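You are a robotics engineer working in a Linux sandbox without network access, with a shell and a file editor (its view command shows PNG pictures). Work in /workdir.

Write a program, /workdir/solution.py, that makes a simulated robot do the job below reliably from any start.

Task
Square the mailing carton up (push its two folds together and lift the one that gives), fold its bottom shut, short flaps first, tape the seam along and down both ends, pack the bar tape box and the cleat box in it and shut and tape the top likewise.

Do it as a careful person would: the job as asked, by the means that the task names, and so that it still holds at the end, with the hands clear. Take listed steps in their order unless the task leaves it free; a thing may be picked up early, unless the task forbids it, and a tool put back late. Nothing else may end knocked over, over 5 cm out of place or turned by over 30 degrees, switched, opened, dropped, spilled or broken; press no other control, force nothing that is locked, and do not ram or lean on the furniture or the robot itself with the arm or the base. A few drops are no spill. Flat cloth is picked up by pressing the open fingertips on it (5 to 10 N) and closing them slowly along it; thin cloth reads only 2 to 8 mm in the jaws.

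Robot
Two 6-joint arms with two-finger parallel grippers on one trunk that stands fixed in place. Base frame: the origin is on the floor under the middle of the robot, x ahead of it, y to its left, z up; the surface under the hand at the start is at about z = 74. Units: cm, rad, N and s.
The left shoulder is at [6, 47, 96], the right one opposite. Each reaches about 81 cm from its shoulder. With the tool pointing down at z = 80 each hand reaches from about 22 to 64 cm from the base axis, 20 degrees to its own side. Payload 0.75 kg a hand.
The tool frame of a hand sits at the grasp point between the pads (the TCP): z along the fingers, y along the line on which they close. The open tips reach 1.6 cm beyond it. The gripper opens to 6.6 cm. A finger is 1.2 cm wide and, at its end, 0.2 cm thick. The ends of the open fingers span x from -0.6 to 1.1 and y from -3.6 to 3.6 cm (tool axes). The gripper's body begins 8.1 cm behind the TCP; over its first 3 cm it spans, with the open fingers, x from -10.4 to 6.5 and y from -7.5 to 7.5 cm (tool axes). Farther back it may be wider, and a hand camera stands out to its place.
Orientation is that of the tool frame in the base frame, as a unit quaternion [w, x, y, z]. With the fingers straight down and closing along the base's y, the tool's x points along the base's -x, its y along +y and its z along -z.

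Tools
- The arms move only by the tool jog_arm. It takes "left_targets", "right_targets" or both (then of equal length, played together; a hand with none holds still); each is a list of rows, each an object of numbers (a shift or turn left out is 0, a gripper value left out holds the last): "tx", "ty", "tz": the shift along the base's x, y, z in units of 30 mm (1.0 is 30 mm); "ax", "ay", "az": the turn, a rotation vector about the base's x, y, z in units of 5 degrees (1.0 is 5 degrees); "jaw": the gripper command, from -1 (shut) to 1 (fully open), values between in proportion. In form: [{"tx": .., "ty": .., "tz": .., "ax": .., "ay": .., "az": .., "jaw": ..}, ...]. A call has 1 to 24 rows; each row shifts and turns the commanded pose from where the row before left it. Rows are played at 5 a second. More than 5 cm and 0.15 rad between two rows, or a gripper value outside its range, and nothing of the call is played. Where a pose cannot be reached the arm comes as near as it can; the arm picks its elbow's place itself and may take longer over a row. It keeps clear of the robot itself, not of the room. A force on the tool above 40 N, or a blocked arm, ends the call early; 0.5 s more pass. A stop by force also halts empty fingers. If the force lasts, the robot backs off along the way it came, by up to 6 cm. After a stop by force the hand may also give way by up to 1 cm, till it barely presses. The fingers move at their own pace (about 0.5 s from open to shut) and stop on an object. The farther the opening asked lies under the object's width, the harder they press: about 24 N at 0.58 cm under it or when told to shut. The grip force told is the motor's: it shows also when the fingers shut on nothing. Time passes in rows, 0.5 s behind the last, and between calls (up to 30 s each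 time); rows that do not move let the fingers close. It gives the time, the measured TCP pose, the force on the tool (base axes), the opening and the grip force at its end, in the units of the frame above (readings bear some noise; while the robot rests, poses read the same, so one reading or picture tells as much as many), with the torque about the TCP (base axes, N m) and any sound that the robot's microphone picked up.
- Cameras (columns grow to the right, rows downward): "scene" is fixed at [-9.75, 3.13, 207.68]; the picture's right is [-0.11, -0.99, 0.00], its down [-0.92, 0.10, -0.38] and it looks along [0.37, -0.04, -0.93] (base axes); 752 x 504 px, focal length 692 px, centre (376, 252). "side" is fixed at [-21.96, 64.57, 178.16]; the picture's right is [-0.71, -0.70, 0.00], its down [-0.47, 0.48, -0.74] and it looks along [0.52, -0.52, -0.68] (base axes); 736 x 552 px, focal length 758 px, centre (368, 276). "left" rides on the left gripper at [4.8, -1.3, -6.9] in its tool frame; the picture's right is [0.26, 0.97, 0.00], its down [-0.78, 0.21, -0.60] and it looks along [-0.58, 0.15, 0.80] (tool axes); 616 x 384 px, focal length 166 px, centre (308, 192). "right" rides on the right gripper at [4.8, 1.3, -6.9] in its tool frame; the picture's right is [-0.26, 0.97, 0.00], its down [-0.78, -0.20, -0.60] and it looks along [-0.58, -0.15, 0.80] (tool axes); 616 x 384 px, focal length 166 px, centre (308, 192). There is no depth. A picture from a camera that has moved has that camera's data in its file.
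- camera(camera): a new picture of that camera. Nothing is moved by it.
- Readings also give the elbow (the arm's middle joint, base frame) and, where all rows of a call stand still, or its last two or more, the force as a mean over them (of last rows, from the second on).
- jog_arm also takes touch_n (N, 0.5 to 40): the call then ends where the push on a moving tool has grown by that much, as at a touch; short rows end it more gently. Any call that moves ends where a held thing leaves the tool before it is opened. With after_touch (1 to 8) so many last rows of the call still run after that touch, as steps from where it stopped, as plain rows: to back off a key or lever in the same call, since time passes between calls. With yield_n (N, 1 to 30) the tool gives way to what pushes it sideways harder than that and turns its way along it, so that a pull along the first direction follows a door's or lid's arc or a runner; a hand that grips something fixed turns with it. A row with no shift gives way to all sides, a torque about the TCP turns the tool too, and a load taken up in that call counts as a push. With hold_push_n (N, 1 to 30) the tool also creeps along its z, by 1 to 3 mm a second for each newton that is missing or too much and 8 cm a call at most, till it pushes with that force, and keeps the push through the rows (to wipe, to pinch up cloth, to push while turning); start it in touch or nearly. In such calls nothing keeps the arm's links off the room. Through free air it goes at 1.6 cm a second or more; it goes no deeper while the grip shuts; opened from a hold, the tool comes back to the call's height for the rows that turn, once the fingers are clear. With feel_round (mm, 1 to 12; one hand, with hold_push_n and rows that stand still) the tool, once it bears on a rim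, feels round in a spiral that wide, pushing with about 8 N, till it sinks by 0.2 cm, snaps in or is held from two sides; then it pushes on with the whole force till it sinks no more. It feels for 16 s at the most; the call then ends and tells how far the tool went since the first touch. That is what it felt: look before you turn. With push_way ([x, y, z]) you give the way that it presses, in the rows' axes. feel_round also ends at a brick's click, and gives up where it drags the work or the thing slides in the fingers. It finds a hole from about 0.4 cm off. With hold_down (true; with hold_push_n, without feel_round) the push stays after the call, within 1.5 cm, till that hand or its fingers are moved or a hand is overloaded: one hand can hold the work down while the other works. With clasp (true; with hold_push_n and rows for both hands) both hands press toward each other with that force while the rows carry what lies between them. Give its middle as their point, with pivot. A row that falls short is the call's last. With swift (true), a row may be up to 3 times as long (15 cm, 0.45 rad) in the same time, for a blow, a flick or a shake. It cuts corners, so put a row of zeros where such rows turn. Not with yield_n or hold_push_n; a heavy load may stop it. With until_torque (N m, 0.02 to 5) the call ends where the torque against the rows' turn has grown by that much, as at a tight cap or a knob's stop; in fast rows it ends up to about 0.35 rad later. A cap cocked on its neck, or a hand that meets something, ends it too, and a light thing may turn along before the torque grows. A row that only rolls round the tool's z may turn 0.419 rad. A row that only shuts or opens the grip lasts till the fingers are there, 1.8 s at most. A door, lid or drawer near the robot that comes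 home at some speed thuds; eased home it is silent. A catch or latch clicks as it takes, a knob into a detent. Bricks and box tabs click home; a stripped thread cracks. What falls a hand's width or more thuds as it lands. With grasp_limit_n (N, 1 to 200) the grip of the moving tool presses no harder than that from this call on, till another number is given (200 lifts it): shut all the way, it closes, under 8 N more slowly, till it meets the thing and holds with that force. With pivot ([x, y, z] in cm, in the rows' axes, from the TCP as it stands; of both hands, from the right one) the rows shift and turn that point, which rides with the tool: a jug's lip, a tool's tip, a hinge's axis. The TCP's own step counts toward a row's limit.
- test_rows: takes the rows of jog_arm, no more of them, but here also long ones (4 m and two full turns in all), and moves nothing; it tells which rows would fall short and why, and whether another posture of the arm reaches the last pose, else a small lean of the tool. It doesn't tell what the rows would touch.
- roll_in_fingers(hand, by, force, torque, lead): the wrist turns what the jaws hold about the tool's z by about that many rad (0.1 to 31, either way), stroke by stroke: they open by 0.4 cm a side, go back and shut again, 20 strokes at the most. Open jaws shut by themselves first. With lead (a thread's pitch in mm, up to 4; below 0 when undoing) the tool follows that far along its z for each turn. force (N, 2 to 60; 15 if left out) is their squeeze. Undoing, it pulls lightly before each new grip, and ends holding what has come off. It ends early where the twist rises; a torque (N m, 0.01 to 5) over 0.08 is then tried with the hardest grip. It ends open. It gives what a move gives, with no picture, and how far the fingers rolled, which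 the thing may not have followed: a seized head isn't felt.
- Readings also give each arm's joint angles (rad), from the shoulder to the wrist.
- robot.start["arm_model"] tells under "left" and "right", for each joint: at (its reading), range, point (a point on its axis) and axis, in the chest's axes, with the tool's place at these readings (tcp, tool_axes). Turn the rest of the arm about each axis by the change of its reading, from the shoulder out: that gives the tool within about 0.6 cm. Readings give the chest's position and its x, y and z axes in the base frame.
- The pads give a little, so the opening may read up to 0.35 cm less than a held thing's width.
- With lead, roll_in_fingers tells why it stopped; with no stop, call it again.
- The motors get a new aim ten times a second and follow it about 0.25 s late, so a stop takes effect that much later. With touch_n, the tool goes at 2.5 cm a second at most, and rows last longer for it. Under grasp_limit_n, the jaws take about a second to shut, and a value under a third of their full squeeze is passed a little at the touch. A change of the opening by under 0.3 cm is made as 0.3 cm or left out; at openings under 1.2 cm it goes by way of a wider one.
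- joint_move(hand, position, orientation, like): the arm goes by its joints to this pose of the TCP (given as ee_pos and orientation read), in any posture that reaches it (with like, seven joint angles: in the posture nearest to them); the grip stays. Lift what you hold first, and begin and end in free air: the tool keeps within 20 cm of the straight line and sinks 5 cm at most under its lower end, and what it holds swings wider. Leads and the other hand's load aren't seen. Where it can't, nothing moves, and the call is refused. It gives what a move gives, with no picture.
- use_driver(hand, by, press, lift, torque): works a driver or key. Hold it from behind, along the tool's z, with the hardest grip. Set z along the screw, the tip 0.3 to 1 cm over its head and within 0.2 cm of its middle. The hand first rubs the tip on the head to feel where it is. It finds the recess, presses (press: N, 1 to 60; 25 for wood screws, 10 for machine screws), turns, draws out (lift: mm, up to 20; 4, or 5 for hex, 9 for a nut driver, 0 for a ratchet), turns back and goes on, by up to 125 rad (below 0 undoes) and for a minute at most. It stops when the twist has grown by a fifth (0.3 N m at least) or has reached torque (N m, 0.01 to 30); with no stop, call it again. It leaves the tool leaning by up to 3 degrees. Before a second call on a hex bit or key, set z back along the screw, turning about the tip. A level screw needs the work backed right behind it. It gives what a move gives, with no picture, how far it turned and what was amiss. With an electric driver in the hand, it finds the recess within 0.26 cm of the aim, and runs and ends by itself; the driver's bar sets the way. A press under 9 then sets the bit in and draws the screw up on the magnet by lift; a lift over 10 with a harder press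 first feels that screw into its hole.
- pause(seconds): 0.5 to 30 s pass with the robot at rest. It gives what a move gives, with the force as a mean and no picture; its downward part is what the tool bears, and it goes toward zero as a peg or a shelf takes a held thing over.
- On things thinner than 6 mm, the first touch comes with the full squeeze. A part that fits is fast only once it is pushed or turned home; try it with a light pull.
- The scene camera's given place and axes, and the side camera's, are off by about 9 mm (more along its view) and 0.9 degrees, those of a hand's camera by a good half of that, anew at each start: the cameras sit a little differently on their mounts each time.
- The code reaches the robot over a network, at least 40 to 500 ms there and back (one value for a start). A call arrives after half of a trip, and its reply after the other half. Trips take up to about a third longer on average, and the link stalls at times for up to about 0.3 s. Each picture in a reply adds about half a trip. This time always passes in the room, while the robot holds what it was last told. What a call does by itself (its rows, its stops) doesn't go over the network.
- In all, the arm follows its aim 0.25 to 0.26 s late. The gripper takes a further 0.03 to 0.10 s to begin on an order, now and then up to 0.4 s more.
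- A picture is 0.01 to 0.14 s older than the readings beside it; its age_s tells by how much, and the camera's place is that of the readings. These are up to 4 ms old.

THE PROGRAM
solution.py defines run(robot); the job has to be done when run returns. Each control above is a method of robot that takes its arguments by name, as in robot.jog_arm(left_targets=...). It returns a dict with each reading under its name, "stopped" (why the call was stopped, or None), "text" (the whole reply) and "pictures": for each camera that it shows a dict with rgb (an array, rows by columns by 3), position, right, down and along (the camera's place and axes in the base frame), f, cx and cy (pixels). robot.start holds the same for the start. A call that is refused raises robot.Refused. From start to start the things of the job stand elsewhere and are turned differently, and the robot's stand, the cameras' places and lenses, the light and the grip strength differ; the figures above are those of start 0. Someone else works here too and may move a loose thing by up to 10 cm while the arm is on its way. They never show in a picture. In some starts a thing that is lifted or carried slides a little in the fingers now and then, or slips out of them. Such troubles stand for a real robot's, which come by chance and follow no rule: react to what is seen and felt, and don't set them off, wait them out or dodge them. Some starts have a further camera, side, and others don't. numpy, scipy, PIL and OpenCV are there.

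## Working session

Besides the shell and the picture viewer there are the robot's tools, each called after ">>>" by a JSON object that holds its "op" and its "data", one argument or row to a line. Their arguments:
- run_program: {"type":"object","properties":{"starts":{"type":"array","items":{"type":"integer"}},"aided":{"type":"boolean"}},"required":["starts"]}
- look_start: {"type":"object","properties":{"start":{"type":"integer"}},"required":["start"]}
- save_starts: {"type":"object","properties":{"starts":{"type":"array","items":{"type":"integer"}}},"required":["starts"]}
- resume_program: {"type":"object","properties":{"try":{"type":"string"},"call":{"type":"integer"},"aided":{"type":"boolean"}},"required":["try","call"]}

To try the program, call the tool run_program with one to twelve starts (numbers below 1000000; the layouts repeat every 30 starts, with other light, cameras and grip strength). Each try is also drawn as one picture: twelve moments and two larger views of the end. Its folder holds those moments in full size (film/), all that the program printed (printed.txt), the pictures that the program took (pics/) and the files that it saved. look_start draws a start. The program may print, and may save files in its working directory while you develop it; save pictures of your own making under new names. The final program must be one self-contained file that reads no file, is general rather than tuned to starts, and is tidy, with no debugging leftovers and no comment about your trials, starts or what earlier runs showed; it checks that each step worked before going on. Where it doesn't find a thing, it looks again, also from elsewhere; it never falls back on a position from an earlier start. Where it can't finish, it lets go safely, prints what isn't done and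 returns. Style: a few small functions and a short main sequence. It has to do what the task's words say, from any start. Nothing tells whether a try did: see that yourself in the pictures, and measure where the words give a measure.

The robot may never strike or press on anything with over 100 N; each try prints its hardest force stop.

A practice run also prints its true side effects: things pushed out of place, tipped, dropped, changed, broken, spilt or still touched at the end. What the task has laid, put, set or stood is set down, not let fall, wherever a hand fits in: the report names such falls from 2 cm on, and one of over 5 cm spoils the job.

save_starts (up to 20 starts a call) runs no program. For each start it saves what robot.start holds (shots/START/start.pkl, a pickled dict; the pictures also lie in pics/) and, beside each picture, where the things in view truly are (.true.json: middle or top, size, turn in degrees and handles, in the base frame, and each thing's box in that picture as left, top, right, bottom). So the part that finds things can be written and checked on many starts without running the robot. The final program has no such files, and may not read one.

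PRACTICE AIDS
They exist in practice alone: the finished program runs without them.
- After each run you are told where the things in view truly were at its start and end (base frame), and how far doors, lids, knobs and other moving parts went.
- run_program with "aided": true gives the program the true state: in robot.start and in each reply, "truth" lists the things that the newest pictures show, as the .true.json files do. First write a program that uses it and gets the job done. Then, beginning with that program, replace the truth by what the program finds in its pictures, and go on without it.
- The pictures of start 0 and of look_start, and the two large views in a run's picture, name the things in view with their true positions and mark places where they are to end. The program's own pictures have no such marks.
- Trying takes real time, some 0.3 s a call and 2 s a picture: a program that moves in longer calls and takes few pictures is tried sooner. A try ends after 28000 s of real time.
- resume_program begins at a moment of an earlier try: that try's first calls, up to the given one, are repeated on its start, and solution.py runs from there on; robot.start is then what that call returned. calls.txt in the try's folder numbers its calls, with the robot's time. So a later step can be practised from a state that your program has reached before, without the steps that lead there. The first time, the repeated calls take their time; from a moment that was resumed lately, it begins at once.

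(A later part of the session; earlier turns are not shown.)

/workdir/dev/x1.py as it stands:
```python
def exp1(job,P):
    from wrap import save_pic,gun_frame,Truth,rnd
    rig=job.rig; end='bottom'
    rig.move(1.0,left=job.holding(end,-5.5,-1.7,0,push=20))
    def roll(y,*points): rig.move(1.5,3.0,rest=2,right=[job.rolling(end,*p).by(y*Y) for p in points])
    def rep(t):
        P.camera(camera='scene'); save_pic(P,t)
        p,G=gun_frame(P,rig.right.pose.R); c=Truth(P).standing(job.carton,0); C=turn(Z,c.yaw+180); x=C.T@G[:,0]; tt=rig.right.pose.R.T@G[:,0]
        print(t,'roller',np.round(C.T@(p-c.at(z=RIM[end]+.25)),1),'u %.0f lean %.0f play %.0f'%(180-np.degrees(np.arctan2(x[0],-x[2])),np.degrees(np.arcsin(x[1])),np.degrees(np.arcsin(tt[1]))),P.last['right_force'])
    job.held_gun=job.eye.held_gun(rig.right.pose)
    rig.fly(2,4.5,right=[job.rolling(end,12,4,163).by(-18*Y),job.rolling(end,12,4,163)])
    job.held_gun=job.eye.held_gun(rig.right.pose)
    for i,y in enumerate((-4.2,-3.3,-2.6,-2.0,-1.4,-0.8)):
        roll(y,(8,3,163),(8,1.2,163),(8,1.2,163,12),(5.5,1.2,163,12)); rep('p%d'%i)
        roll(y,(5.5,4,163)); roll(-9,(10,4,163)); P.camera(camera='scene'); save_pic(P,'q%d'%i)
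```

>>> {"op": "resume_program", "data": {
  "try": "119_start12",
  "call": 226,
  "aided": true
}}

```text
start 12: the program ran to its end; ended at 718 s after 68 calls; force stops 0; side effects: none; picture: runs/121_start12/film.png
truly, at the start (base frame, cm): mailing carton middle [44.6, -13.0, 74.2], turned -119.0 degrees; bar tape box middle [52.0, 12.0, 76.5], turned -90.0 degrees; mailing carton inside top [40.7, -10.8, 81.3], turned -119.0 degrees; cleat box middle [36.0, 13.0, 75.5], turned -4.0 degrees; mailing carton back bottom flap middle [30.3, -21.0, 75.1], turned to 0.0 degrees (shut 90.0, open 0.0); mailing carton front bottom flap middle [37.1, -8.8, 74.2], turned to 0.0 degrees (shut 90.0, open 0.0); mailing carton left bottom flap middle [38.9, -6.3, 74.8], turned to 0.0 degrees (shut 90.0, open 0.0); mailing carton back wall middle [37.8, -25.2, 75.1], turned to 178.0 degrees (shut 90.0, open 0.0); mailing carton left wall middle [46.1, -10.4, 74.8], turned to 2.0 degrees (shut 90.0, open 0.0); mailing carton back top flap middle [45.3, -29.4, 75.1], turned to 0.0 degrees (shut 90.0, open 0.0); mailing carton front top flap middle [52.2, -17.2, 74.2], turned to 0.0 degrees (shut 90.0, open 0.0); mailing carton left top flap middle [53.3, -14.4, 74.8], turned to 0.0 degrees (shut 90.0, open 0.0); carton leaflet middle [73.9, 9.7, 87.3], turned -93.0 degrees
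truly, at the end (base frame, cm): mailing carton middle [37.0, -23.5, 86.1], turned -15.0 degrees; bar tape box middle [52.1, 27.8, 76.5], turned -90.0 degrees; mailing carton inside top [38.9, -16.6, 90.6], turned -15.0 degrees; cleat box middle [35.7, 28.1, 75.5], turned -91.0 degrees; mailing carton front bottom flap middle [37.8, -20.7, 93.3], turned to 53.5 degrees (shut 90.0, open 0.0); mailing carton left bottom flap middle [32.6, -15.0, 90.7], turned to 91.7 degrees (shut 90.0, open 0.0); mailing carton right bottom flap middle [45.5, -18.2, 90.7], turned to 91.2 degrees (shut 90.0, open 0.0); mailing carton back bottom flap middle [40.3, -12.5, 93.3], turned to 53.3 degrees (shut 90.0, open 0.0); mailing carton left wall middle [29.2, -14.0, 86.1], turned to 88.5 degrees (shut 90.0, open 0.0); mailing carton front top flap middle [37.1, -23.4, 77.5], turned to 1.1 degrees (shut 90.0, open 0.0); red tape gun middle [48.6, -53.1, 76.9], turned 13.0 degrees; mailing carton left top flap middle [29.2, -14.0, 77.9], turned to 0.0 degrees (shut 90.0, open 0.0); mailing carton back wall middle [41.0, -9.7, 86.1], turned to 91.5 degrees (shut 90.0, open 0.0); mailing carton right top flap middle [48.9, -19.2, 77.9], turned to -0.0 degrees (shut 90.0, open 0.0); mailing carton back top flap middle [41.0, -9.7, 77.5], turned to 0.3 degrees (shut 90.0, open 0.0)
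truly, parts that move: mailing carton back bottom flap turns from 90 (shut) to 0 (open) degrees: 0 at the start, 0 to 84.5 on the way, 53.3 at the end; mailing carton front bottom flap turns from 90 (shut) to 0 (open) degrees: 0 at the start, 0 to 85.7 on the way, 53.5 at the end; mailing carton left bottom flap turns from 90 (shut) to 0 (open) degrees: 0 at the start, 0 to 92.1 on the way, 91.7 at the end; mailing carton back wall turns from 90 (shut) to 0 (open) degrees: 178 at the start, 91.5 to 178 on the way, 91.5 at the end; mailing carton left wall turns from 90 (shut) to 0 (open) degrees: 2 at the start, 2 to 88.5 on the way, 88.5 at the end; mailing carton back top flap turns from 90 (shut) to 0 (open) degrees: 0 at the start, -0.1 to 0.3 on the way, 0.3 at the end; mailing carton front top flap turns from 90 (shut) to 0 (open) degrees: 0 at the start, 0 to 2.8 on the way, 1.1 at the end; mailing carton left top flap turns from 90 (shut) to 0 (open) degrees: 0 at the start, 0 to 0 on the way, 0 at the end
```

```bash
cd /workdir && sed -i "s/^    print(out.strip())/    print(re.sub(r' \\\\| STOP \\\\d+ stopped in row [1-5] \\\\([a-z]* hand\\\\): the held thing left the tool; the commanded pose is now the measured ?o? w',' w',out.strip()).replace('; the commanded pose is now the measured',''))/" dev/sum; dev/sum 121; dev/tp 121
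```

```text
##### 121_start12
tape1@234: | 256 standing q0.58 (39.3,-16.4,-15.5) e(0.3,0.2,179.5) w88 92,91,54,53 | TROUBLE 256 [('shut_and_tape', 1288), ('fold_long_flaps', 1131), ('approach', 816), ('fly', 305)] | tape1: a place is out of the arm's reach w88 92,91,54,53 | TROUBLE 266 [('shut_and_tape', 1288), ('fold_long_flaps', 1131), ('approach', 816), ('fly', 305)] | tape1: a place is out of the arm's reach w88 92,91,54,53 | TROUBLE 276 [('shut_and_tape', 1288), ('fold_long_flaps', 1131), ('approach', 816), ('fly', 305)] | tape1: a place is out of the arm's reach w88 92,91,54,53 | TROUBLE 286 [('shut_and_tape', 1288), ('fold_long_flaps', 1131), ('approach', 816), ('fly', 305)] | tape1: a place is out of the arm's reach | GIVE UP | end 294 real 185
/workdir/runs/121_start12 14Traceback (most recent call last):
  File "/workdir/dev/tp", line 21, in <module>
    cv2.imwrite('/workdir/m.png',np.vstack(rows))
                                 ~~~~~~~~~^^^^^^
    return _nx.concatenate(arrs, 0, dtype=dtype, casting=casting)
           ~~~~~~~~~~~~~~~^^^^^^^^^^^^^^^^^^^^^^^^^^^^^^^^^^^^^^^
ValueError: need at least one array to concatenate
```

```bash
cd /workdir && ls && wc -l src/*.py && cat /tmp/x1.py && cat src/a_base.py
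```

```text
cal
dev
f.png
hist
m.png
m2.png
mont.py
pics
runs
shots
solution.py
src
start0
summ.py
z.py
  343 src/a_base.py
  394 src/b_eye.py
  646 src/c_job.py
 1383 total
job.things[GUN]=None; job.flaps='shut'; job.recover()
"""Squares a flat mailing carton up, tapes its bottom, packs two boxes and tapes its top.

Units are cm, N and degrees, in the robot's base frame. In a carton's own frame x runs
along the seam, y across it and z up from the table.
"""
from contextlib import suppress
from typing import NamedTuple

import cv2
import numpy as np
from scipy.optimize import least_squares
from scipy.spatial.transform import Rotation

TABLE = 74.0
LENGTH, WIDTH, DEPTH, BOARD = 20.0, 14.0, 10.1, 0.35
LONG_FLAP, SHORT_FLAP = 7.0, 6.6
FLAP_REACH = (12.2, 11.8)                   # from the middle of a long and a short wall to the ends of its flaps
OUTSIDE = (10.35, 7.3)                      # from the carton's middle to its outer faces
RIM = {"bottom": 17.15, "top": 10.35}       # height of the walls' upper edge with that end up
BOXES = {"bar tape box": (11.0, 5.2, 5.0), "cleat box": (9.5, 4.8, 3.0)}
GUN = "tape gun"
GUN_GRASP = (0.4, 0.0, 1.6, 24.0)           # as gun_in_hand takes it
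ROLLER = np.array([14.15, -5.05, 0.0])      # in the gun's frame: x to the nose, z across it
HANDLE = np.array([-5.5, -1.73, 0.0])
HANDLE_END = -10.5
GUN_WEIGHT = 4.5
GUN_MIDDLE = 2.9                            # height of that frame while the gun lies
OPEN, SHUT, FINGERTIP = 6.6, 0.0, 1.6
SIDES = {"left": 1, "right": -1}
X, Y, Z = np.eye(3)


class Trouble(Exception):
    """A step did not go as it should."""


class Slipped(Trouble):
    """Something left the fingers."""


def require(condition, complaint):
    if not condition:
        raise Trouble(complaint)


# ---------------------------------------------------------------- geometry

def vec(*numbers):
    return np.array(numbers, float)


def sin(degrees):
    return np.sin(np.radians(degrees))


def cos(degrees):
    return np.cos(np.radians(degrees))


def wrap(angle, period=360):
    return (angle + period / 2) % period - period / 2


def exp(rotation_vector):
    return Rotation.from_rotvec(rotation_vector).as_matrix()


def log(rotation):
    return Rotation.from_matrix(rotation).as_rotvec()


def turn(axis, degrees):
    return exp(axis * np.radians(degrees))


def pointing(heading, tilt, roll=0):
    """Tool axes whose fingers lean from straight down by tilt towards the heading."""
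    return turn(Z, heading) @ turn(Y, -tilt) @ np.diag([-1.0, 1.0, -1.0]) @ turn(Z, roll)


class Spot(NamedTuple):
    """Where a thing stands on the table."""
    x: float
    y: float
    yaw: float

    def at(self, x=0.0, y=0.0, z=0.0):
        return vec(self.x, self.y, TABLE) + self.way(x, y, z)

    def way(self, x=0.0, y=0.0, z=0.0):
        return turn(Z, self.yaw) @ vec(x, y, z)

    def moved(self, x=0.0, y=0.0):
        return Spot(*self.at(x, y)[:2], self.yaw)

    def towards(self, other, share):
        return Spot(*(vec(*self) + share * (vec(*other) - vec(*self))))

    def near(self, other, distance, angle=180):
        return np.hypot(self.x - other.x, self.y - other.y) < distance and abs(wrap(self.yaw - other.yaw)) <= angle


class Overturned(Spot):
    """The spot of a gun that lies on its wrong side."""


class Aim(NamedTuple):
    """A tool pose, with the jaws' opening and the force that the hand is to put on the work."""
    p: np.ndarray
    R: np.ndarray
    jaws: float = None
    push: np.ndarray = np.zeros(3)

    def by(self, shift):
        return self._replace(p=self.p + shift)

    def twisted(self, twist):
        """The pose after a shift and a rotation vector, given as six numbers."""
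        return Aim(self.p + twist[:3], exp(twist[3:]) @ self.R)


def tips(point, R, jaws=None, push=np.zeros(3), x=0.0, y=0.0):
    """The aim that brings the fingers' end, or a place x, y on it, to the point."""
    return Aim(point - R @ vec(x, y, FINGERTIP), R, jaws, push)


# ---------------------------------------------------------------- moving

class Arm:
    """One arm's kinematics, and the lead that its soft, sticking joints need."""
    JOINTS = [0, 1, 3, 4, 5, 6]
    STIFFNESS = vec(68, 200, 300, 26, 75, 22) * 100      # N cm / rad
    STICTION = vec(4.5, 9.5, 6.5, 3, 1.5, 1.5) / 1000     # rad

    def __init__(self, model, chest):
        self.rest, self.limits, points, axes = (np.array(model[key], float)[self.JOINTS]
                                                for key in ("at", "range", "point", "axis"))
        self.points = points + chest
        self.axes = axes / np.linalg.norm(axes, axis=1, keepdims=True)
        self.tool = vec(*model["tcp"]) + chest
        self.tool_axes = Rotation.from_matrix(np.transpose(model["tool_axes"])).as_matrix()
        self.load = 0.0
        self.offsets = np.zeros(6)      # true joint angles less the read ones

    def read(self, reading, q):
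        self.reading, self.q = reading, q + self.offsets
        self.jacobian = self.forward(self.q)[2]
        self.pose = reading.twisted(self.jacobian @ self.offsets)

    def forward(self, q):
        """Tool position, tool axes and Jacobian at the joint angles q."""
        R, shift, points, axes = np.eye(3), np.zeros(3), [], []
        for point, axis, joint in zip(self.points, self.axes, exp(self.axes * (q - self.rest)[:, None])):
            points.append(R @ point + shift)
            axes.append(R @ axis)
            shift, R = shift + R @ (point - joint @ point), R @ joint
        p = R @ self.tool + shift
        return p, R @ self.tool_axes, np.vstack([np.cross(axes, p - points).T, np.transpose(axes)])

    def inverse(self, aim, q):
        """Joint angles for the aim, sought from q on, and how far they leave the tool off it."""
        weights = vec(1, 1, 1, 20, 20, 20)
        for _ in range(50):
            p, R, J = self.forward(q)
            error, J = weights * np.r_[aim.p - p, log(aim.R @ R.T)], weights[:, None] * J
            if np.linalg.norm(error) < 0.02:
                break
            step = np.linalg.solve(J.T @ J + np.eye(6), J.T @ error)
            q = np.clip(q + step * min(1, 0.3 / np.abs(step).max()), *self.limits.T)
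        return q, np.linalg.norm(error)

    def posture(self, aim, q):
        """The joint angles for the aim with the wrist bent the usual way."""
        found = []
        for wrist in [q[3:]] + [(twist, 1.2, roll) for twist in (-1, 1) for roll in (-2, 0, 2)]:
            goal, error = self.inverse(aim, np.r_[q[:3], wrist])
            if error < 0.1 and goal[4] > 0:
                if np.abs(goal - q).max() < 0.7:
                    return goal
                found.append(goal)
        require(found, "a place is out of the arm's reach")
        return min(found, key=lambda g: np.abs(g - q).sum())

    def to_wrist(self, aim):
        """The way from the shoulder to the wrist at this aim."""
        return aim.p - 20 * aim.R[:, 2] - self.points[1]

    def within_reach(self, aim, reach=59.3):
        """The aim, drawn towards the shoulder if the arm would be all but straight there."""
        return aim.by(self.to_wrist(aim) * min(0, reach / np.linalg.norm(self.to_wrist(aim)) - 1))

    def lead(self, aim, q, slip):
        """How far the command has to be ahead of the tool, as a shift and a rotation vector."""
        J = self.forward(q)[2]
        return J @ (self.STICTION * slip + J[:3].T @ (aim.push + self.load * Z) / self.STIFFNESS - self.offsets)

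    def reset(self):
        """Takes note that the command has been set to the measured pose."""
        self.aim, self.command = self.pose, self.reading
        self.slip, self.bias = np.zeros(6), np.zeros(6)

    def anchor(self):
        """Makes the measured pose the aim, so that the next move makes up for what it is off."""
        self.aim = self.aim._replace(p=self.pose.p, R=self.pose.R, jaws=None)
        gap = np.r_[self.command.p - self.aim.p, log(self.command.R @ self.aim.R.T)]
        self.bias = gap - self.lead(self.aim, self.q, self.slip)

    def rows(self, aims):
        """One row of jog_arm for each aim, each with the state that it leaves."""
        q, slip, last = self.inverse(self.aim, self.q)[0], self.slip, self.command
        for aim in aims:
            goal, error = self.inverse(aim, q)
            require(error < 1.5, "a way is out of the arm's reach")
            q, slip = goal, np.clip(slip + (goal - q) / 0.002, -1, 1)
            command = aim.twisted(self.lead(aim, q, slip) + self.bias)
            numbers = np.r_[(command.p - last.p) / 3, np.degrees(log(command.R @ last.R.T)) / 5]
            row = dict(zip(("tx", "ty", "tz", "ax", "ay", "az"), numbers.tolist()))
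            if aim.jaws is not None:
                row["jaw"] = float(2 * aim.jaws / OPEN - 1)
            last = command
            yield row, (aim, command, slip)


def between(start, goal, share):
    return Aim(start.p + share * (goal.p - start.p), exp(share * log(goal.R @ start.R.T)) @ start.R,
               goal.jaws, start.push + share * (goal.push - start.push))


def rows_needed(start, goal, step, swing):
    shift = np.linalg.norm(goal.p - start.p) / step + np.linalg.norm(goal.push - start.push) / 3
    return int(max(1, shift + 0.99, np.linalg.norm(log(goal.R @ start.R.T)) / np.radians(swing) + 0.99))


def listed(aims):
    return aims if isinstance(aims, list) else [aims]


class Rig:
    """Both arms, moved along straight lines between aims."""

    def __init__(self, robot):
        self.robot = robot
        chest = vec(*robot.start["chest position"])
        self.arms = {hand: Arm(robot.start["arm_model"][hand], chest) for hand in SIDES}
        self.left, self.right = self.arms["left"], self.arms["right"]
        self.read(robot.start)
        for arm in self.arms.values():
            arm.reset()

    def read(self, reply):
        for hand, arm in self.arms.items():
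            w, x, y, z = reply[hand + "_orientation"]
            arm.read(Aim(vec(*reply[hand + "_ee_pos"]), Rotation.from_quat([x, y, z, w]).as_matrix()),
                     vec(*reply[hand + "_joint angles"])[Arm.JOINTS])
            arm.torque = vec(*reply[hand + "_wrist_torque"])
            arm.opening = reply[hand + "_grip_width"]

    def set_offsets(self, offsets):
        for hand, arm in self.arms.items():
            measured, arm.offsets = arm.q - arm.offsets, offsets[hand]
            arm.read(arm.reading, measured)
            arm.anchor()

    def wait(self, seconds):
        self.read(self.robot.pause(seconds=seconds))

    def move(self, step=3.0, swing=6.0, rest=0, limit=None, **ways):
        """Takes the named hands through their aims together, by at most step and swing a row."""
        ways = {hand: [self.arms[hand].aim] + listed(aims) for hand, aims in ways.items()}
        paths = {hand: [] for hand in ways}
        for i in range(1, max(map(len, ways.values()))):
            legs = {hand: (way + way[-1:] * i)[i - 1:i + 1] for hand, way in ways.items()}
            count = max(rows_needed(*leg, step, swing) for leg in legs.values())
            for hand, leg in legs.items():
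                paths[hand] += [between(*leg, (k + 1) / count) for k in range(count)]
        plans = {hand: list(self.arms[hand].rows(path + path[-1:] * rest)) for hand, path in paths.items()}
        options = {} if limit is None else {"grasp_limit_n": limit}
        while all(plans.values()):
            self.play({hand: plan[:24] for hand, plan in plans.items()}, options)
            plans = {hand: plan[24:] for hand, plan in plans.items()}

    def play(self, plans, options):
        targets = {hand + "_targets": [row for row, _ in plan] for hand, plan in plans.items()}
        try:
            reply = self.robot.jog_arm(**targets, **options)
        except self.robot.Refused as refusal:
            raise Trouble(f"a move was refused: {refusal}")
        self.read(reply)
        for hand, plan in plans.items():
            arm = self.arms[hand]
            arm.aim, arm.command, arm.slip = plan[-1][1]
        stopped = reply["stopped"] or next((reply[key] for key in reply if "out of reach" in key), None)
        if stopped:
            for arm in self.arms.values():
                arm.reset()
            raise (Slipped if "left the tool" in stopped else Trouble)(stopped)

    def fly(self, step=3.5, swing=6.5, **ways):
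        """A move through free air, in which the wrists turn the way round that their joints allow."""
        paths = {hand: [] for hand in ways}
        for hand, aims in ways.items():
            arm = self.arms[hand]
            last, q = arm.aim, arm.q
            for aim in map(arm.within_reach, listed(aims)):
                goal = arm.posture(aim, q)
                for share in (0.25, 0.5, 0.75):
                    point = between(last, aim, share)
                    if np.abs(goal - q).max() > 0.7:
                        point = point._replace(R=arm.forward(q + share * (goal - q))[1])
                    paths[hand].append(arm.within_reach(point))
                paths[hand].append(aim)
                last, q = aim, goal
        self.move(step, swing, **paths)
        for hand in ways:
            self.arms[hand].anchor()

    def shift(self, hand, by, step=2.0):
        arm = self.arms[hand]
        self.move(step, **{hand: arm.within_reach(arm.aim.by(by))._replace(jaws=None, push=np.zeros(3))})

    def touch(self, hand, way, reach):
        """Feels forward in short steps till the tool lags behind its aim, and tells where it then is."""
        arm = self.arms[hand]
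        self.shift(hand, 0.4 * way)
        arm.anchor()
        for _ in range(int(reach / 0.3)):
            self.shift(hand, 0.3 * way)
            if (arm.aim.p - arm.pose.p) @ way > 0.45:
                return arm.pose.p
        raise Trouble("the hand finds nothing where it feels")

    def grip(self, hand, jaws, limit=200):
        self.move(rest=4, limit=limit, **{hand: self.arms[hand].aim._replace(jaws=jaws)})
        return self.arms[hand].opening

    def stand_back(self, hands=tuple(SIDES)):
        """Takes the hands up and aside, out of the scene camera's view of the work."""
        ways = {}
        for hand in hands:
            aim, side = self.arms[hand].aim, SIDES[hand]
            ways[hand] = [Aim(aim.p + vec(0, 3 * side, np.clip(102 - aim.p[2], 0, 14)), aim.R),
                          Aim(vec(30, 40 * side, 103), pointing(-25 * side, 10))]
        self.fly(**ways)
```

```bash
cd /workdir && cat src/c_job.py | head -420
```

```text
# ---------------------------------------------------------------- the job

def both(aims):
    """Ways for the two hands from a function of the hand's side, +1 or -1."""
    return {hand: aims(side) for hand, side in SIDES.items()}


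def right_hand(point, heading, tilt):
    """An aim of the right hand, turned a little where its wrist would be at the end of its roll."""
    slack = wrap(heading - 180 - np.degrees(np.arctan2(point[1] + 47, point[0] - 6)))
    return Aim(point, pointing(heading + np.copysign(max(0, 9 - abs(slack)), slack), tilt))


def on_handle(gun, angle, along=HANDLE[0], facing=-1):
    """The right hand's aim on the gun's handle, raised by the angle while the nose stays on the table."""
    across, z = (-HANDLE[1], 2.5) if isinstance(gun, Overturned) else (HANDLE[1], GUN_MIDDLE + 1.1)
    point = gun.at(along, across, z) + (14.5 - along) * gun.way(1 - cos(angle), 0, sin(angle))
    return right_hand(point, gun.yaw + 90 - 90 * facing, 0.45 * angle * facing)


def lookout(hand, point, distance=27):
    """An aim from which the hand's camera looks down on the point."""
    R = pointing(np.degrees(np.arctan2(point[1] - 47 * SIDES[hand], point[0] - 6)), 25)
    return Aim(point - R @ vec(2, 0, distance), R, OPEN)


class Job:
    """The steps of the job. Each begins with a look, so that it can be tried again after a mishap."""
    CALIBRATION_POSES = {"left": [(37, 7, 96, -70, 55, 40), (46, 4, 93, -100, 60, -10), (37, -13, 94, -70, 45, 30),
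                                  (44, 7, 93, -80, 50, -120), (24, -5, 104, -30, 35, 0)],
                         "right": [(30, -6, 92, -40, 55, -30), (32, -28, 96, 20, 35, 30), (35, -29, 97, 50, 45, -20),
                                   (46, -25, 97, 110, 10, -60), (40, -54, 96, 80, 50, 80)]}

    def __init__(self, robot):
        self.rig = Rig(robot)
        self.eye = Eye(robot, self.rig.arms)
        self.carton = Spot(44, -10, -90)
        self.end = self.flaps = None        # of the standing carton: the end that is up, and its flaps' state
        self.things = dict.fromkeys(SHAPES)
        self.gun_home = self.gun_grasp = self.parking = None
        self.held = None                    # the hand that carries something, and how to put that down

    def recover(self):
        """Puts down what a hand still holds and takes both hands out of the way."""
        rig, held, self.held = self.rig, self.held, None
        with suppress(Trouble):
            rig.wait(1)
            if held and rig.arms[held[0]].opening > 1:
                held[1]()
        rig.right.load = 0.0
        for hand, arm in rig.arms.items():
            with suppress(Trouble):
                rig.grip(hand, max(3.3, min(OPEN, arm.opening + 2)))
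                rig.shift(hand, 2 * Z - 3 * arm.aim.R[:, 2])
        for hand in SIDES:
            with suppress(Trouble):
                rig.stand_back([hand])

    # ---- looking

    def see(self, finder, *details):
        """What the finder makes of the carton in the scene picture, or else in a hand's."""
        found = finder("scene", self.carton, *details)
        for hand in ("right", "left"):
            if not found and self.rig.arms[hand].aim.p[2] > 100:
                self.rig.fly(**{hand: lookout(hand, self.carton.at(z=12 if self.end else 3), 30)})
                found = finder(hand, self.carton, *details)
                self.rig.stand_back([hand])
        require(found, "the carton is not to be seen as it should be")
        return found

    def locate(self):
        self.carton = self.see(self.eye.standing, self.end, self.flaps)

    def approach(self, **ways):
        """Flies to the carton and makes sure that nobody has moved it meanwhile."""
        self.rig.fly(**ways)
        require(self.eye.unmoved(), "the carton has been moved")

    def seek(self, name):
        """Finds a box or the gun anywhere on the table, in the end with the hand that is to take it."""
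        hand = "right" if name == GUN else "left"
        guess = self.eye.thing("scene", name, Spot(44, -15, 0), 55)
        for place in [guess] * bool(guess) + [Spot(44, y, 0) for y in {"left": (25, 5), "right": (-54, -35)}[hand]]:
            with suppress(Trouble):
                self.rig.fly(**{hand: lookout(hand, place.at())})
                self.things[name] = self.eye.thing(hand, name, place, 20)
            if self.things[name]:
                return
        raise Trouble(f"the {name} is not to be seen")

    def reach_for(self, name, hand, grasp):
        """Comes down over a thing, looking again and again, and gives the aim to grasp it."""
        for _ in range(4):
            if not self.things[name]:
                self.rig.stand_back([hand])
                self.seek(name)
            for height, reach in ((11, 12), (5, 3)):
                believed = self.things[name]
                aim = grasp(believed)
                self.rig.fly(**{hand: aim.by(height * (Z - aim.R[:, 2]) / 2)._replace(jaws=OPEN)})
                seen = self.things[name] = self.eye.thing(hand, name, believed, reach)
                if not (seen and seen.near(believed, 2, 12)):
                    self.rig.shift(hand, (13 - height) * Z)
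                    break
            else:
                return grasp(seen)
        raise Trouble(f"the {name} does not stay in its place")

    # ---- getting ready

    def survey(self):
        """Finds the carton, learns from it how far cameras and joints are off, and finds the rest."""
        rig, eye, views = self.rig, self.eye, []
        aside = both(lambda side: Aim(vec(12, 20 * side, 104), pointing(-78 * side, 0), OPEN))
        rig.fly(**aside)
        self.carton = self.see(eye.flat, 30)
        for hand, poses in self.CALIBRATION_POSES.items():
            for pose in poses:
                rig.fly(**{hand: Aim(vec(*pose[:3]), pointing(*pose[3:]))})
                views.append((hand, eye.look(hand)))
            rig.fly(**{hand: [lookout(hand, vec(40, 20 * SIDES[hand], TABLE + 3)), aside[hand]]})
        require(eye.unmoved(), "the carton has been moved")
        eye.calibrate(views + [("scene", eye.look())], self.carton)
        rig.set_offsets({hand: eye.errors[hand][6:] for hand in SIDES})
        eye.find_front()
        self.parking = {"cleat box": Spot(35.5, 28, -90), "bar tape box": Spot(min(52, eye.front + 31), 28, -90)}
        self.seek(GUN)
        self.gun_home = self.things[GUN]
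        for name in BOXES:
            self.things[name] = eye.thing("scene", name, Spot(44, -15, 0), 55)
        rig.stand_back()

    def take_box(self, name, least_tilt=0, ahead=0.0):
        """Lifts a box with the left hand; gives the hand's aim for it as a function of where it is to be."""
        rig = self.rig

        def lengthwise(box):
            return box._replace(yaw=wrap(box.yaw + 45, 180) - 45)

        def grasp(box):
            """The most upright grasp across the box that the arm reaches with ease."""
            aims = [tips(lengthwise(box).at(ahead, 0, BOXES[name][2] - 1.4), pointing(lengthwise(box).yaw, tilt))
                    for tilt in range(least_tilt, 55, 5)]
            return next((aim for aim in aims if np.linalg.norm(rig.left.to_wrist(aim)) < 56.5), aims[-1])

        def holding(spot, z, roll=0):
            axes = turn(Z, spot.yaw) @ turn(X, roll)
            return Aim(spot.at(z=z) + axes @ offset, axes @ turn(Z, -box.yaw) @ hand.R)

        def park():
            rig.fly(left=[rig.left.aim.by((102 - rig.left.aim.p[2]) * Z), holding(self.parking[name], 7)])
            self.set_down(name, holding)

        rig.move(1.5, left=self.reach_for(name, "left", grasp))
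        require(2.5 < rig.grip("left", SHUT, limit=12) < 5.9, f"the {name} is not in the hand")
        box, hand = lengthwise(self.things[name]), rig.left.pose
        self.held, self.things[name] = ("left", park), None
        offset = (turn(Z, -box.yaw) @ (hand.p - box.at())) * (1, 0, 1)
        rig.shift("left", 8 * Z - 3 * hand.R[:, 2] * (1, 1, 0))
        return holding

    def set_down(self, name, holding):
        rig, place = self.rig, self.parking[name]
        rig.move(1.5, left=holding(place, 2))
        rig.move(0.5, left=holding(place, -0.3))
        rig.grip("left", OPEN)
        self.held = None
        rig.shift("left", 9 * Z)
        self.things[name] = self.eye.thing("left", name, place, 10)

    def clear_table(self):
        """Takes the boxes out of the way of the work."""
        for name, place in self.parking.items():
            if not (self.things[name] and self.things[name].near(place, 3)):
                holding = self.take_box(name)
                self.rig.fly(left=holding(place, 7))
                self.set_down(name, holding)
        self.rig.stand_back(["left"])

    # ---- squaring the carton up

    def slide_flat(self, goal):
        """Shifts the flat carton under the right hand's fingertips."""
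        R = pointing(45, 0)
        start, end = (tips(Spot(spot.x, spot.y, self.carton.yaw).at(2.5, 0, 1.0), R, OPEN)
                      for spot in (self.carton, goal))
        self.approach(right=start.by(5 * Z))
        drag = 1.5 * (end.p - start.p) / np.linalg.norm(end.p - start.p) - 7 * Z
        self.rig.move(1.2, right=[start, start._replace(push=-7 * Z), end._replace(push=drag), end.by(4 * Z)])
        self.carton = goal._replace(yaw=self.carton.yaw)
        self.rig.stand_back(["right"])

    def turn_flat(self, goal):
        """Turns the flat carton under a fingertip of each hand."""
        angle = np.clip(goal.yaw - self.carton.yaw, -42, 42)

        def aim(side, share, lift=0.0, push=0):
            heading = 90 + angle * (share - 0.5)
            middle = self.carton.towards(goal, share).at(z=1.0 + lift)
            R = turn(Z, angle * (share - 0.5)) @ pointing(-90 * side, 5)
            return tips(middle + 10 * side * vec(cos(heading), sin(heading), 0), R, SHUT, -push * Z)

        self.approach(**both(lambda side: aim(side, 0, 5)))
        self.rig.move(1.0, **both(lambda side: [aim(side, 0)] + [aim(side, s, push=6) for s in (0, 0.33, 0.67, 1)]
                                  + [aim(side, 1, 4)]))
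        self.carton = goal._replace(yaw=self.carton.yaw + angle)
        self.rig.stand_back()

    def lay_flat_straight(self):
        turning_place, place = Spot(39, -4, -90), Spot(max(44.5, self.eye.front + 15.5), -9, -90)
        for _ in range(10):
            self.carton = self.see(self.eye.flat)
            askew, turnable = abs(self.carton.yaw + 90), self.carton.near(turning_place, 3)
            if self.carton.near(place, 1.5, 7):
                return
            if turnable and askew > 3:
                self.turn_flat(turning_place)
            else:
                self.slide_flat(place if askew < 6.5 else turning_place)
        raise Trouble("the flat carton does not come to its place")

    def loosen(self, front):
        """Holds the lower layer down by its longer flap and lifts the right fold off its dead point."""
        rig = self.rig
        pin_axes, wedge_axes = pointing(front.yaw + 90, 48, 90), pointing(front.yaw + 180, 55, 90)

        def pin(y, z):
            return tips(front.at(-3.5, y, z), pin_axes, OPEN, y=-3.5 * np.sign(pin_axes[2, 1]))

        def wedge(x, z):
            return tips(front.at(x, -10.8, z), wedge_axes, OPEN, y=-3.5 * np.sign(wedge_axes[2, 1]))

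        self.approach(left=[pin(-12, 14), pin(-13.6, 3.5)], right=[wedge(26, 14), wedge(26, 3.5)])
        rig.move(1.0, left=pin(-13.6, 1.8), right=wedge(26, 1.8))
        table = rig.touch("left", -Z, 3.5)[2]
        wedge_height = (rig.touch("right", -Z, 3.5) - wedge(26, 0).p)[2]
        rig.fly(0.8, left=pin(-13.6, 2), right=wedge(26, wedge_height + 1))
        for y in (-13.4, -13.2, -13, -12.7, -12.4, -12, -11.6, -11.2):
            aim = pin(y, 0)
            aim.p[2] = rig.left.aim.p[2] + 0.7 * (table + 0.65 - rig.left.pose.p[2])
            rig.move(0.4, left=aim)
        lightly = rig.left.aim
        rig.shift("left", front.way(0, 0.3, -1.2), 0.4)
        require(0.12 < rig.left.pose.p[2] - table < 0.7, "the finger is not on the lower flap")
        lift = (25, 0.1), (22.6, 0.1), (22.1, 1.2), (21.1, 5.2), (20.1, 7.0)
        rig.move(0.7, right=[wedge(x, z + wedge_height) for x, z in lift])
        rig.wait(2)
        rig.move(1.0, right=[wedge(21.5, 3.5), wedge(27, 3)])
        rig.move(0.8, left=[lightly.by(0.3 * Z), lightly.by(front.way(0, -2.5, 0.6))])
        rig.fly(left=[rig.left.aim.by(3 * Z), pin(-13, 14)], right=wedge(28, 10))

    def push_folds(self, front, start):
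        """Pushes the folds together and lifts the right one, on past square, as the corners spring back."""
        rig, found, front = self.rig, front, front._replace(y=min(front.y - 1, -7))

        def stop(angle, push=4):
            """The left fingers at the foot of the left wall; they duck as it leans over them."""
            z, tilt = np.interp(angle, (80, 104), (0, 2.3)), np.interp(angle, (55, 104), (42, 67))
            return tips(front.at(z * cos(angle) / sin(angle) - LENGTH / 2 - 0.3, 0, z),
                        pointing(front.yaw, tilt), OPEN, front.way(push), x=0.6)

        def fold(angle, push=4, out=0.0):
            """The right fingers with their sides on the right fold, leaning as the right wall does."""
            tilt = np.interp(angle, (55, 70, 100, 130), (12, 8, -17, -8))
            drop = np.interp(angle, (30, 60, 100, 135), (2.5, 2.2, 2.5, 3.0))
            x = LENGTH / 2 + 0.2 + out + WIDTH * cos(angle) - drop * np.tan(np.radians(min(tilt, 90 - angle)))
            return tips(front.at(x, 0, max(1.5, WIDTH * sin(angle) - drop)),
                        pointing(front.yaw + 180, tilt), OPEN, front.way(-push), x=-0.6)

        behind = stop(start, 0).by(vec(0, found.y - front.y + 2, 0))
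        self.approach(left=[behind.by(6 * Z), behind.by(2.5 * Z)], right=fold(start, 0, 3).by(9 * Z))
        table = (rig.touch("left", -Z, 4) - behind.p) * Z
        rig.fly(0.8, left=behind.by(table + 0.8 * Z))
        rig.move(0.7, left=[behind.by(table + 0.1 * Z), stop(start, 1).by(table + 0.1 * Z)])
        rig.move(1.0, right=[fold(start, 0, 3), fold(start, 0)])
        angles = np.linspace(start, 133, 12)
        rig.move(0.7, left=[stop(angle).by(table - 0.2 * Z) for angle in angles], right=[fold(angle) for angle in angles])
        rig.wait(3)
        rig.move(1.0, left=[stop(110, 0).by(table + front.way(-out, 0, up)) for out, up in ((2, 0), (5, 1), (6, 4))],
                 right=[fold(105, 0, 1).by(Z), fold(90, 0, 3).by(4 * Z), fold(90, 0, 5).by(8 * Z)])

    def square_up(self):
        """Seen from above, a loosened carton is much like a flat one, so the push follows in any case."""
        for _ in range(4):
            self.carton, angle = self.see(self.eye.lying)
            if angle > 68:      # from above, the last 15 degrees hardly show
                return
            if angle < 20:
                self.carton = self.carton.moved(WIDTH / 2)
                self.lay_flat_straight()
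                self.loosen(self.carton.moved(-WIDTH / 2))
                self.rig.stand_back()
                self.carton, angle = self.see(self.eye.lying)
            self.push_folds(self.carton, max(angle, 12))
            self.rig.stand_back()
        raise Trouble("the carton does not get square")

    def stand_up(self):
        """Takes the lying carton by a bottom flap and stands it on its top flaps."""
        rig, (lowest, angle) = self.rig, self.see(self.eye.lying)
        lying = lowest.moved(WIDTH * cos(angle))
        heading = np.interp(lying.x, (42, 44.5), (34, 24))
        R, point = pointing(heading, 90, -90), lying.at(3, -10.7, WIDTH + 0.4)
        self.approach(right=[Aim(vec(28, -22, 100), pointing(heading, 55, -90), OPEN), Aim(point - 4.5 * R[:, 2], R)])
        rig.move(1.5, right=Aim(point, R))
        require(rig.grip("right", SHUT) > 0.1, "the flap is not in the hand")
        goal = Spot(40, min(lying.y, -7.5), lying.yaw)
        edge, middle = lying.at(0, DEPTH / 2 + LONG_FLAP), lying.at(z=WIDTH / 2 + 0.2)
        path = []
        for angle in range(10, 91, 10):
            tip = turn(lying.way(-1), angle)
            centre = lying.towards(goal, angle / 90).at(z=(tip @ (middle - edge))[2] + np.interp(angle, (40, 90), (0.6, 2)))
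            path.append(Aim(centre + tip @ (point - middle), tip @ R))
        rig.move(2.0, right=path)
        rig.shift("right", -2 * Z, 0.7)
        rig.grip("right", 3.3)
        rig.shift("right", 4.5 * Z - 3 * Y)
        rig.stand_back(["right"])
        self.carton, self.end, self.flaps = goal._replace(yaw=goal.yaw + 180), "bottom", "open"
        self.locate()

    # ---- shutting an end

    def swing(self, goal):
        """Carries the carton to a place by one of its upright long flaps."""
        rig = self.rig

        def aim(spot, lift):
            return Aim(spot.at(-4, WIDTH / 2, RIM[self.end] + 5.5 + lift), pointing(spot.yaw, 10, 180))

        for _ in range(4):
            self.locate()
            if self.carton.near(goal, 2.5, 7):
                return
            self.approach(right=aim(self.carton, 5)._replace(jaws=4.5))
            rig.move(1.5, right=aim(self.carton, 0))
            require(rig.grip("right", SHUT) > 0.1, "the flap is not in the hand")
            start, self.carton = self.carton, goal
            rig.move(1.5, right=[aim(start.towards(goal, share), 1.5) for share in np.linspace(0, 1, 7)])
            rig.move(0.7, right=aim(goal, 0))
            rig.grip("right", 3.3)
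            rig.shift("right", 5 * Z)
            rig.stand_back(["right"])
        raise Trouble("the carton does not come to its place")

    def fold_short_flaps(self):
        """Folds both short flaps in at once and pinches them far past level, so that they stay level."""
        rig = self.rig

        def way(*points, jaws=OPEN):
            def aims(side):
                R = turn(self.carton.way(0, 1), 8 * side) @ pointing(self.carton.yaw - 90, 15)
                return [tips(self.carton.at(side * (LENGTH / 2 - inward), -2.5, RIM[self.end] + z), R, jaws)
                        for inward, z in points]
            return both(aims)

        self.swing(Spot(40, -6 if self.end == "bottom" else -1.5, 90))
        self.approach(**way((-6, 10)))
        rig.move(1.0, **way((-6, 4.8), (-1.5, 4.6), (0.8, 3), (1, 0), (1, -3.4)))
        self.flaps = "long"
        with suppress(Slipped):
            rig.move(rest=3, limit=200, **way((0.5, -3.4), jaws=1.7))
        rig.wait(3)
        rig.move(rest=2, **way((1, -3.4)))
        rig.move(2.0, **way((1, 3), (0, 10)))
        rig.stand_back()
        self.locate()
        require(self.eye.covered(self.carton, self.end), "a short flap is not shut")

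    def holding(self, x, y, z, down=0, inward=0):
        """The left hand's aim with its nearer fingertip over the carton."""
        R = pointing(-64, 52)
        return tips(self.carton.at(-x, -y, RIM[self.end] + 0.25 + z), R, OPEN, self.carton.way(0, inward, -down),
                    y=-3.3 * np.sign(R[0, 1]))

    def fold_long_flaps(self):
        """Folds both long flaps in at once and leaves a left fingertip on each."""
        rig, left = self.rig, self.holding

        def right(x, y, z, down=0, inward=0):
            return tips(self.carton.at(-x, y, RIM[self.end] + 0.25 + z), pointing(self.carton.yaw - 100, 40), SHUT,
                        self.carton.way(0, -inward, -down))

        if self.flaps == "long":
            self.swing(Spot(max(38.5, self.eye.front + 7.5), -17.5, 176))
        else:
            self.flaps = "bent"
            self.locate()
        arc = [(WIDTH / 2 - 5 * sin(a) - 0.3 * cos(a), 5 * cos(a) - 0.3 * sin(a), 3.5 * sin(a), 3 * cos(a))
               for a in (20, 40, 58)]
        self.approach(left=[left(0, 15, 12), left(0, 10, 5)], right=[right(0, 11, 12), right(0, 10, 5)])
        self.flaps = "shut"
        rig.move(1.0, left=[left(0, *place) for place in arc], right=[right(0, *place) for place in arc])
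        rig.move(1.0, right=[right(0, 3, 0.8, 4), right(0, 3.2, 0, 9)])
        rig.move(1.0, left=[left(-2.5, 1, 2.2, 2), left(-3.5, -2.2, 2, 2), left(-3.5, -2.2, 0, 20)])
        rig.move(right=[right(0, 3.4, 2), right(0, 5, 8)])
        require(rig.left.pose.p[2] - rig.left.aim.p[2] < 1.3, "the long flaps do not go down")
        rig.stand_back(["right"])
        self.locate()

    # ---- the tape gun

    def grasp_gun(self, grasp):
        rig, left_at = self.rig, self.things[GUN]
        rig.move(1.2, right=self.reach_for(GUN, "right", grasp))
        require(1.7 < rig.grip("right", SHUT, limit=11) < 2.8, "the gun is not in the hand")
        gun, self.things[GUN] = self.things[GUN], None
        if left_at and not left_at.near(gun, 2.5):     # its user has given it a new place
            self.gun_home = Spot(*gun)
        return gun

    def take_gun(self):
        """Lifts the gun by its handle, so that it hangs nose down with the handle's end against the hand."""
        rig, gun = self.rig, self.grasp_gun(lambda gun: on_handle(gun, 0))
        rig.right.load, self.held, self.gun_grasp = GUN_WEIGHT, ("right", self.return_gun), gun_in_hand(*GUN_GRASP)
        raised = on_handle(gun, 45).by(2 * Z)
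        seated = right_hand(raised.p, gun.yaw + 180, -30)
```

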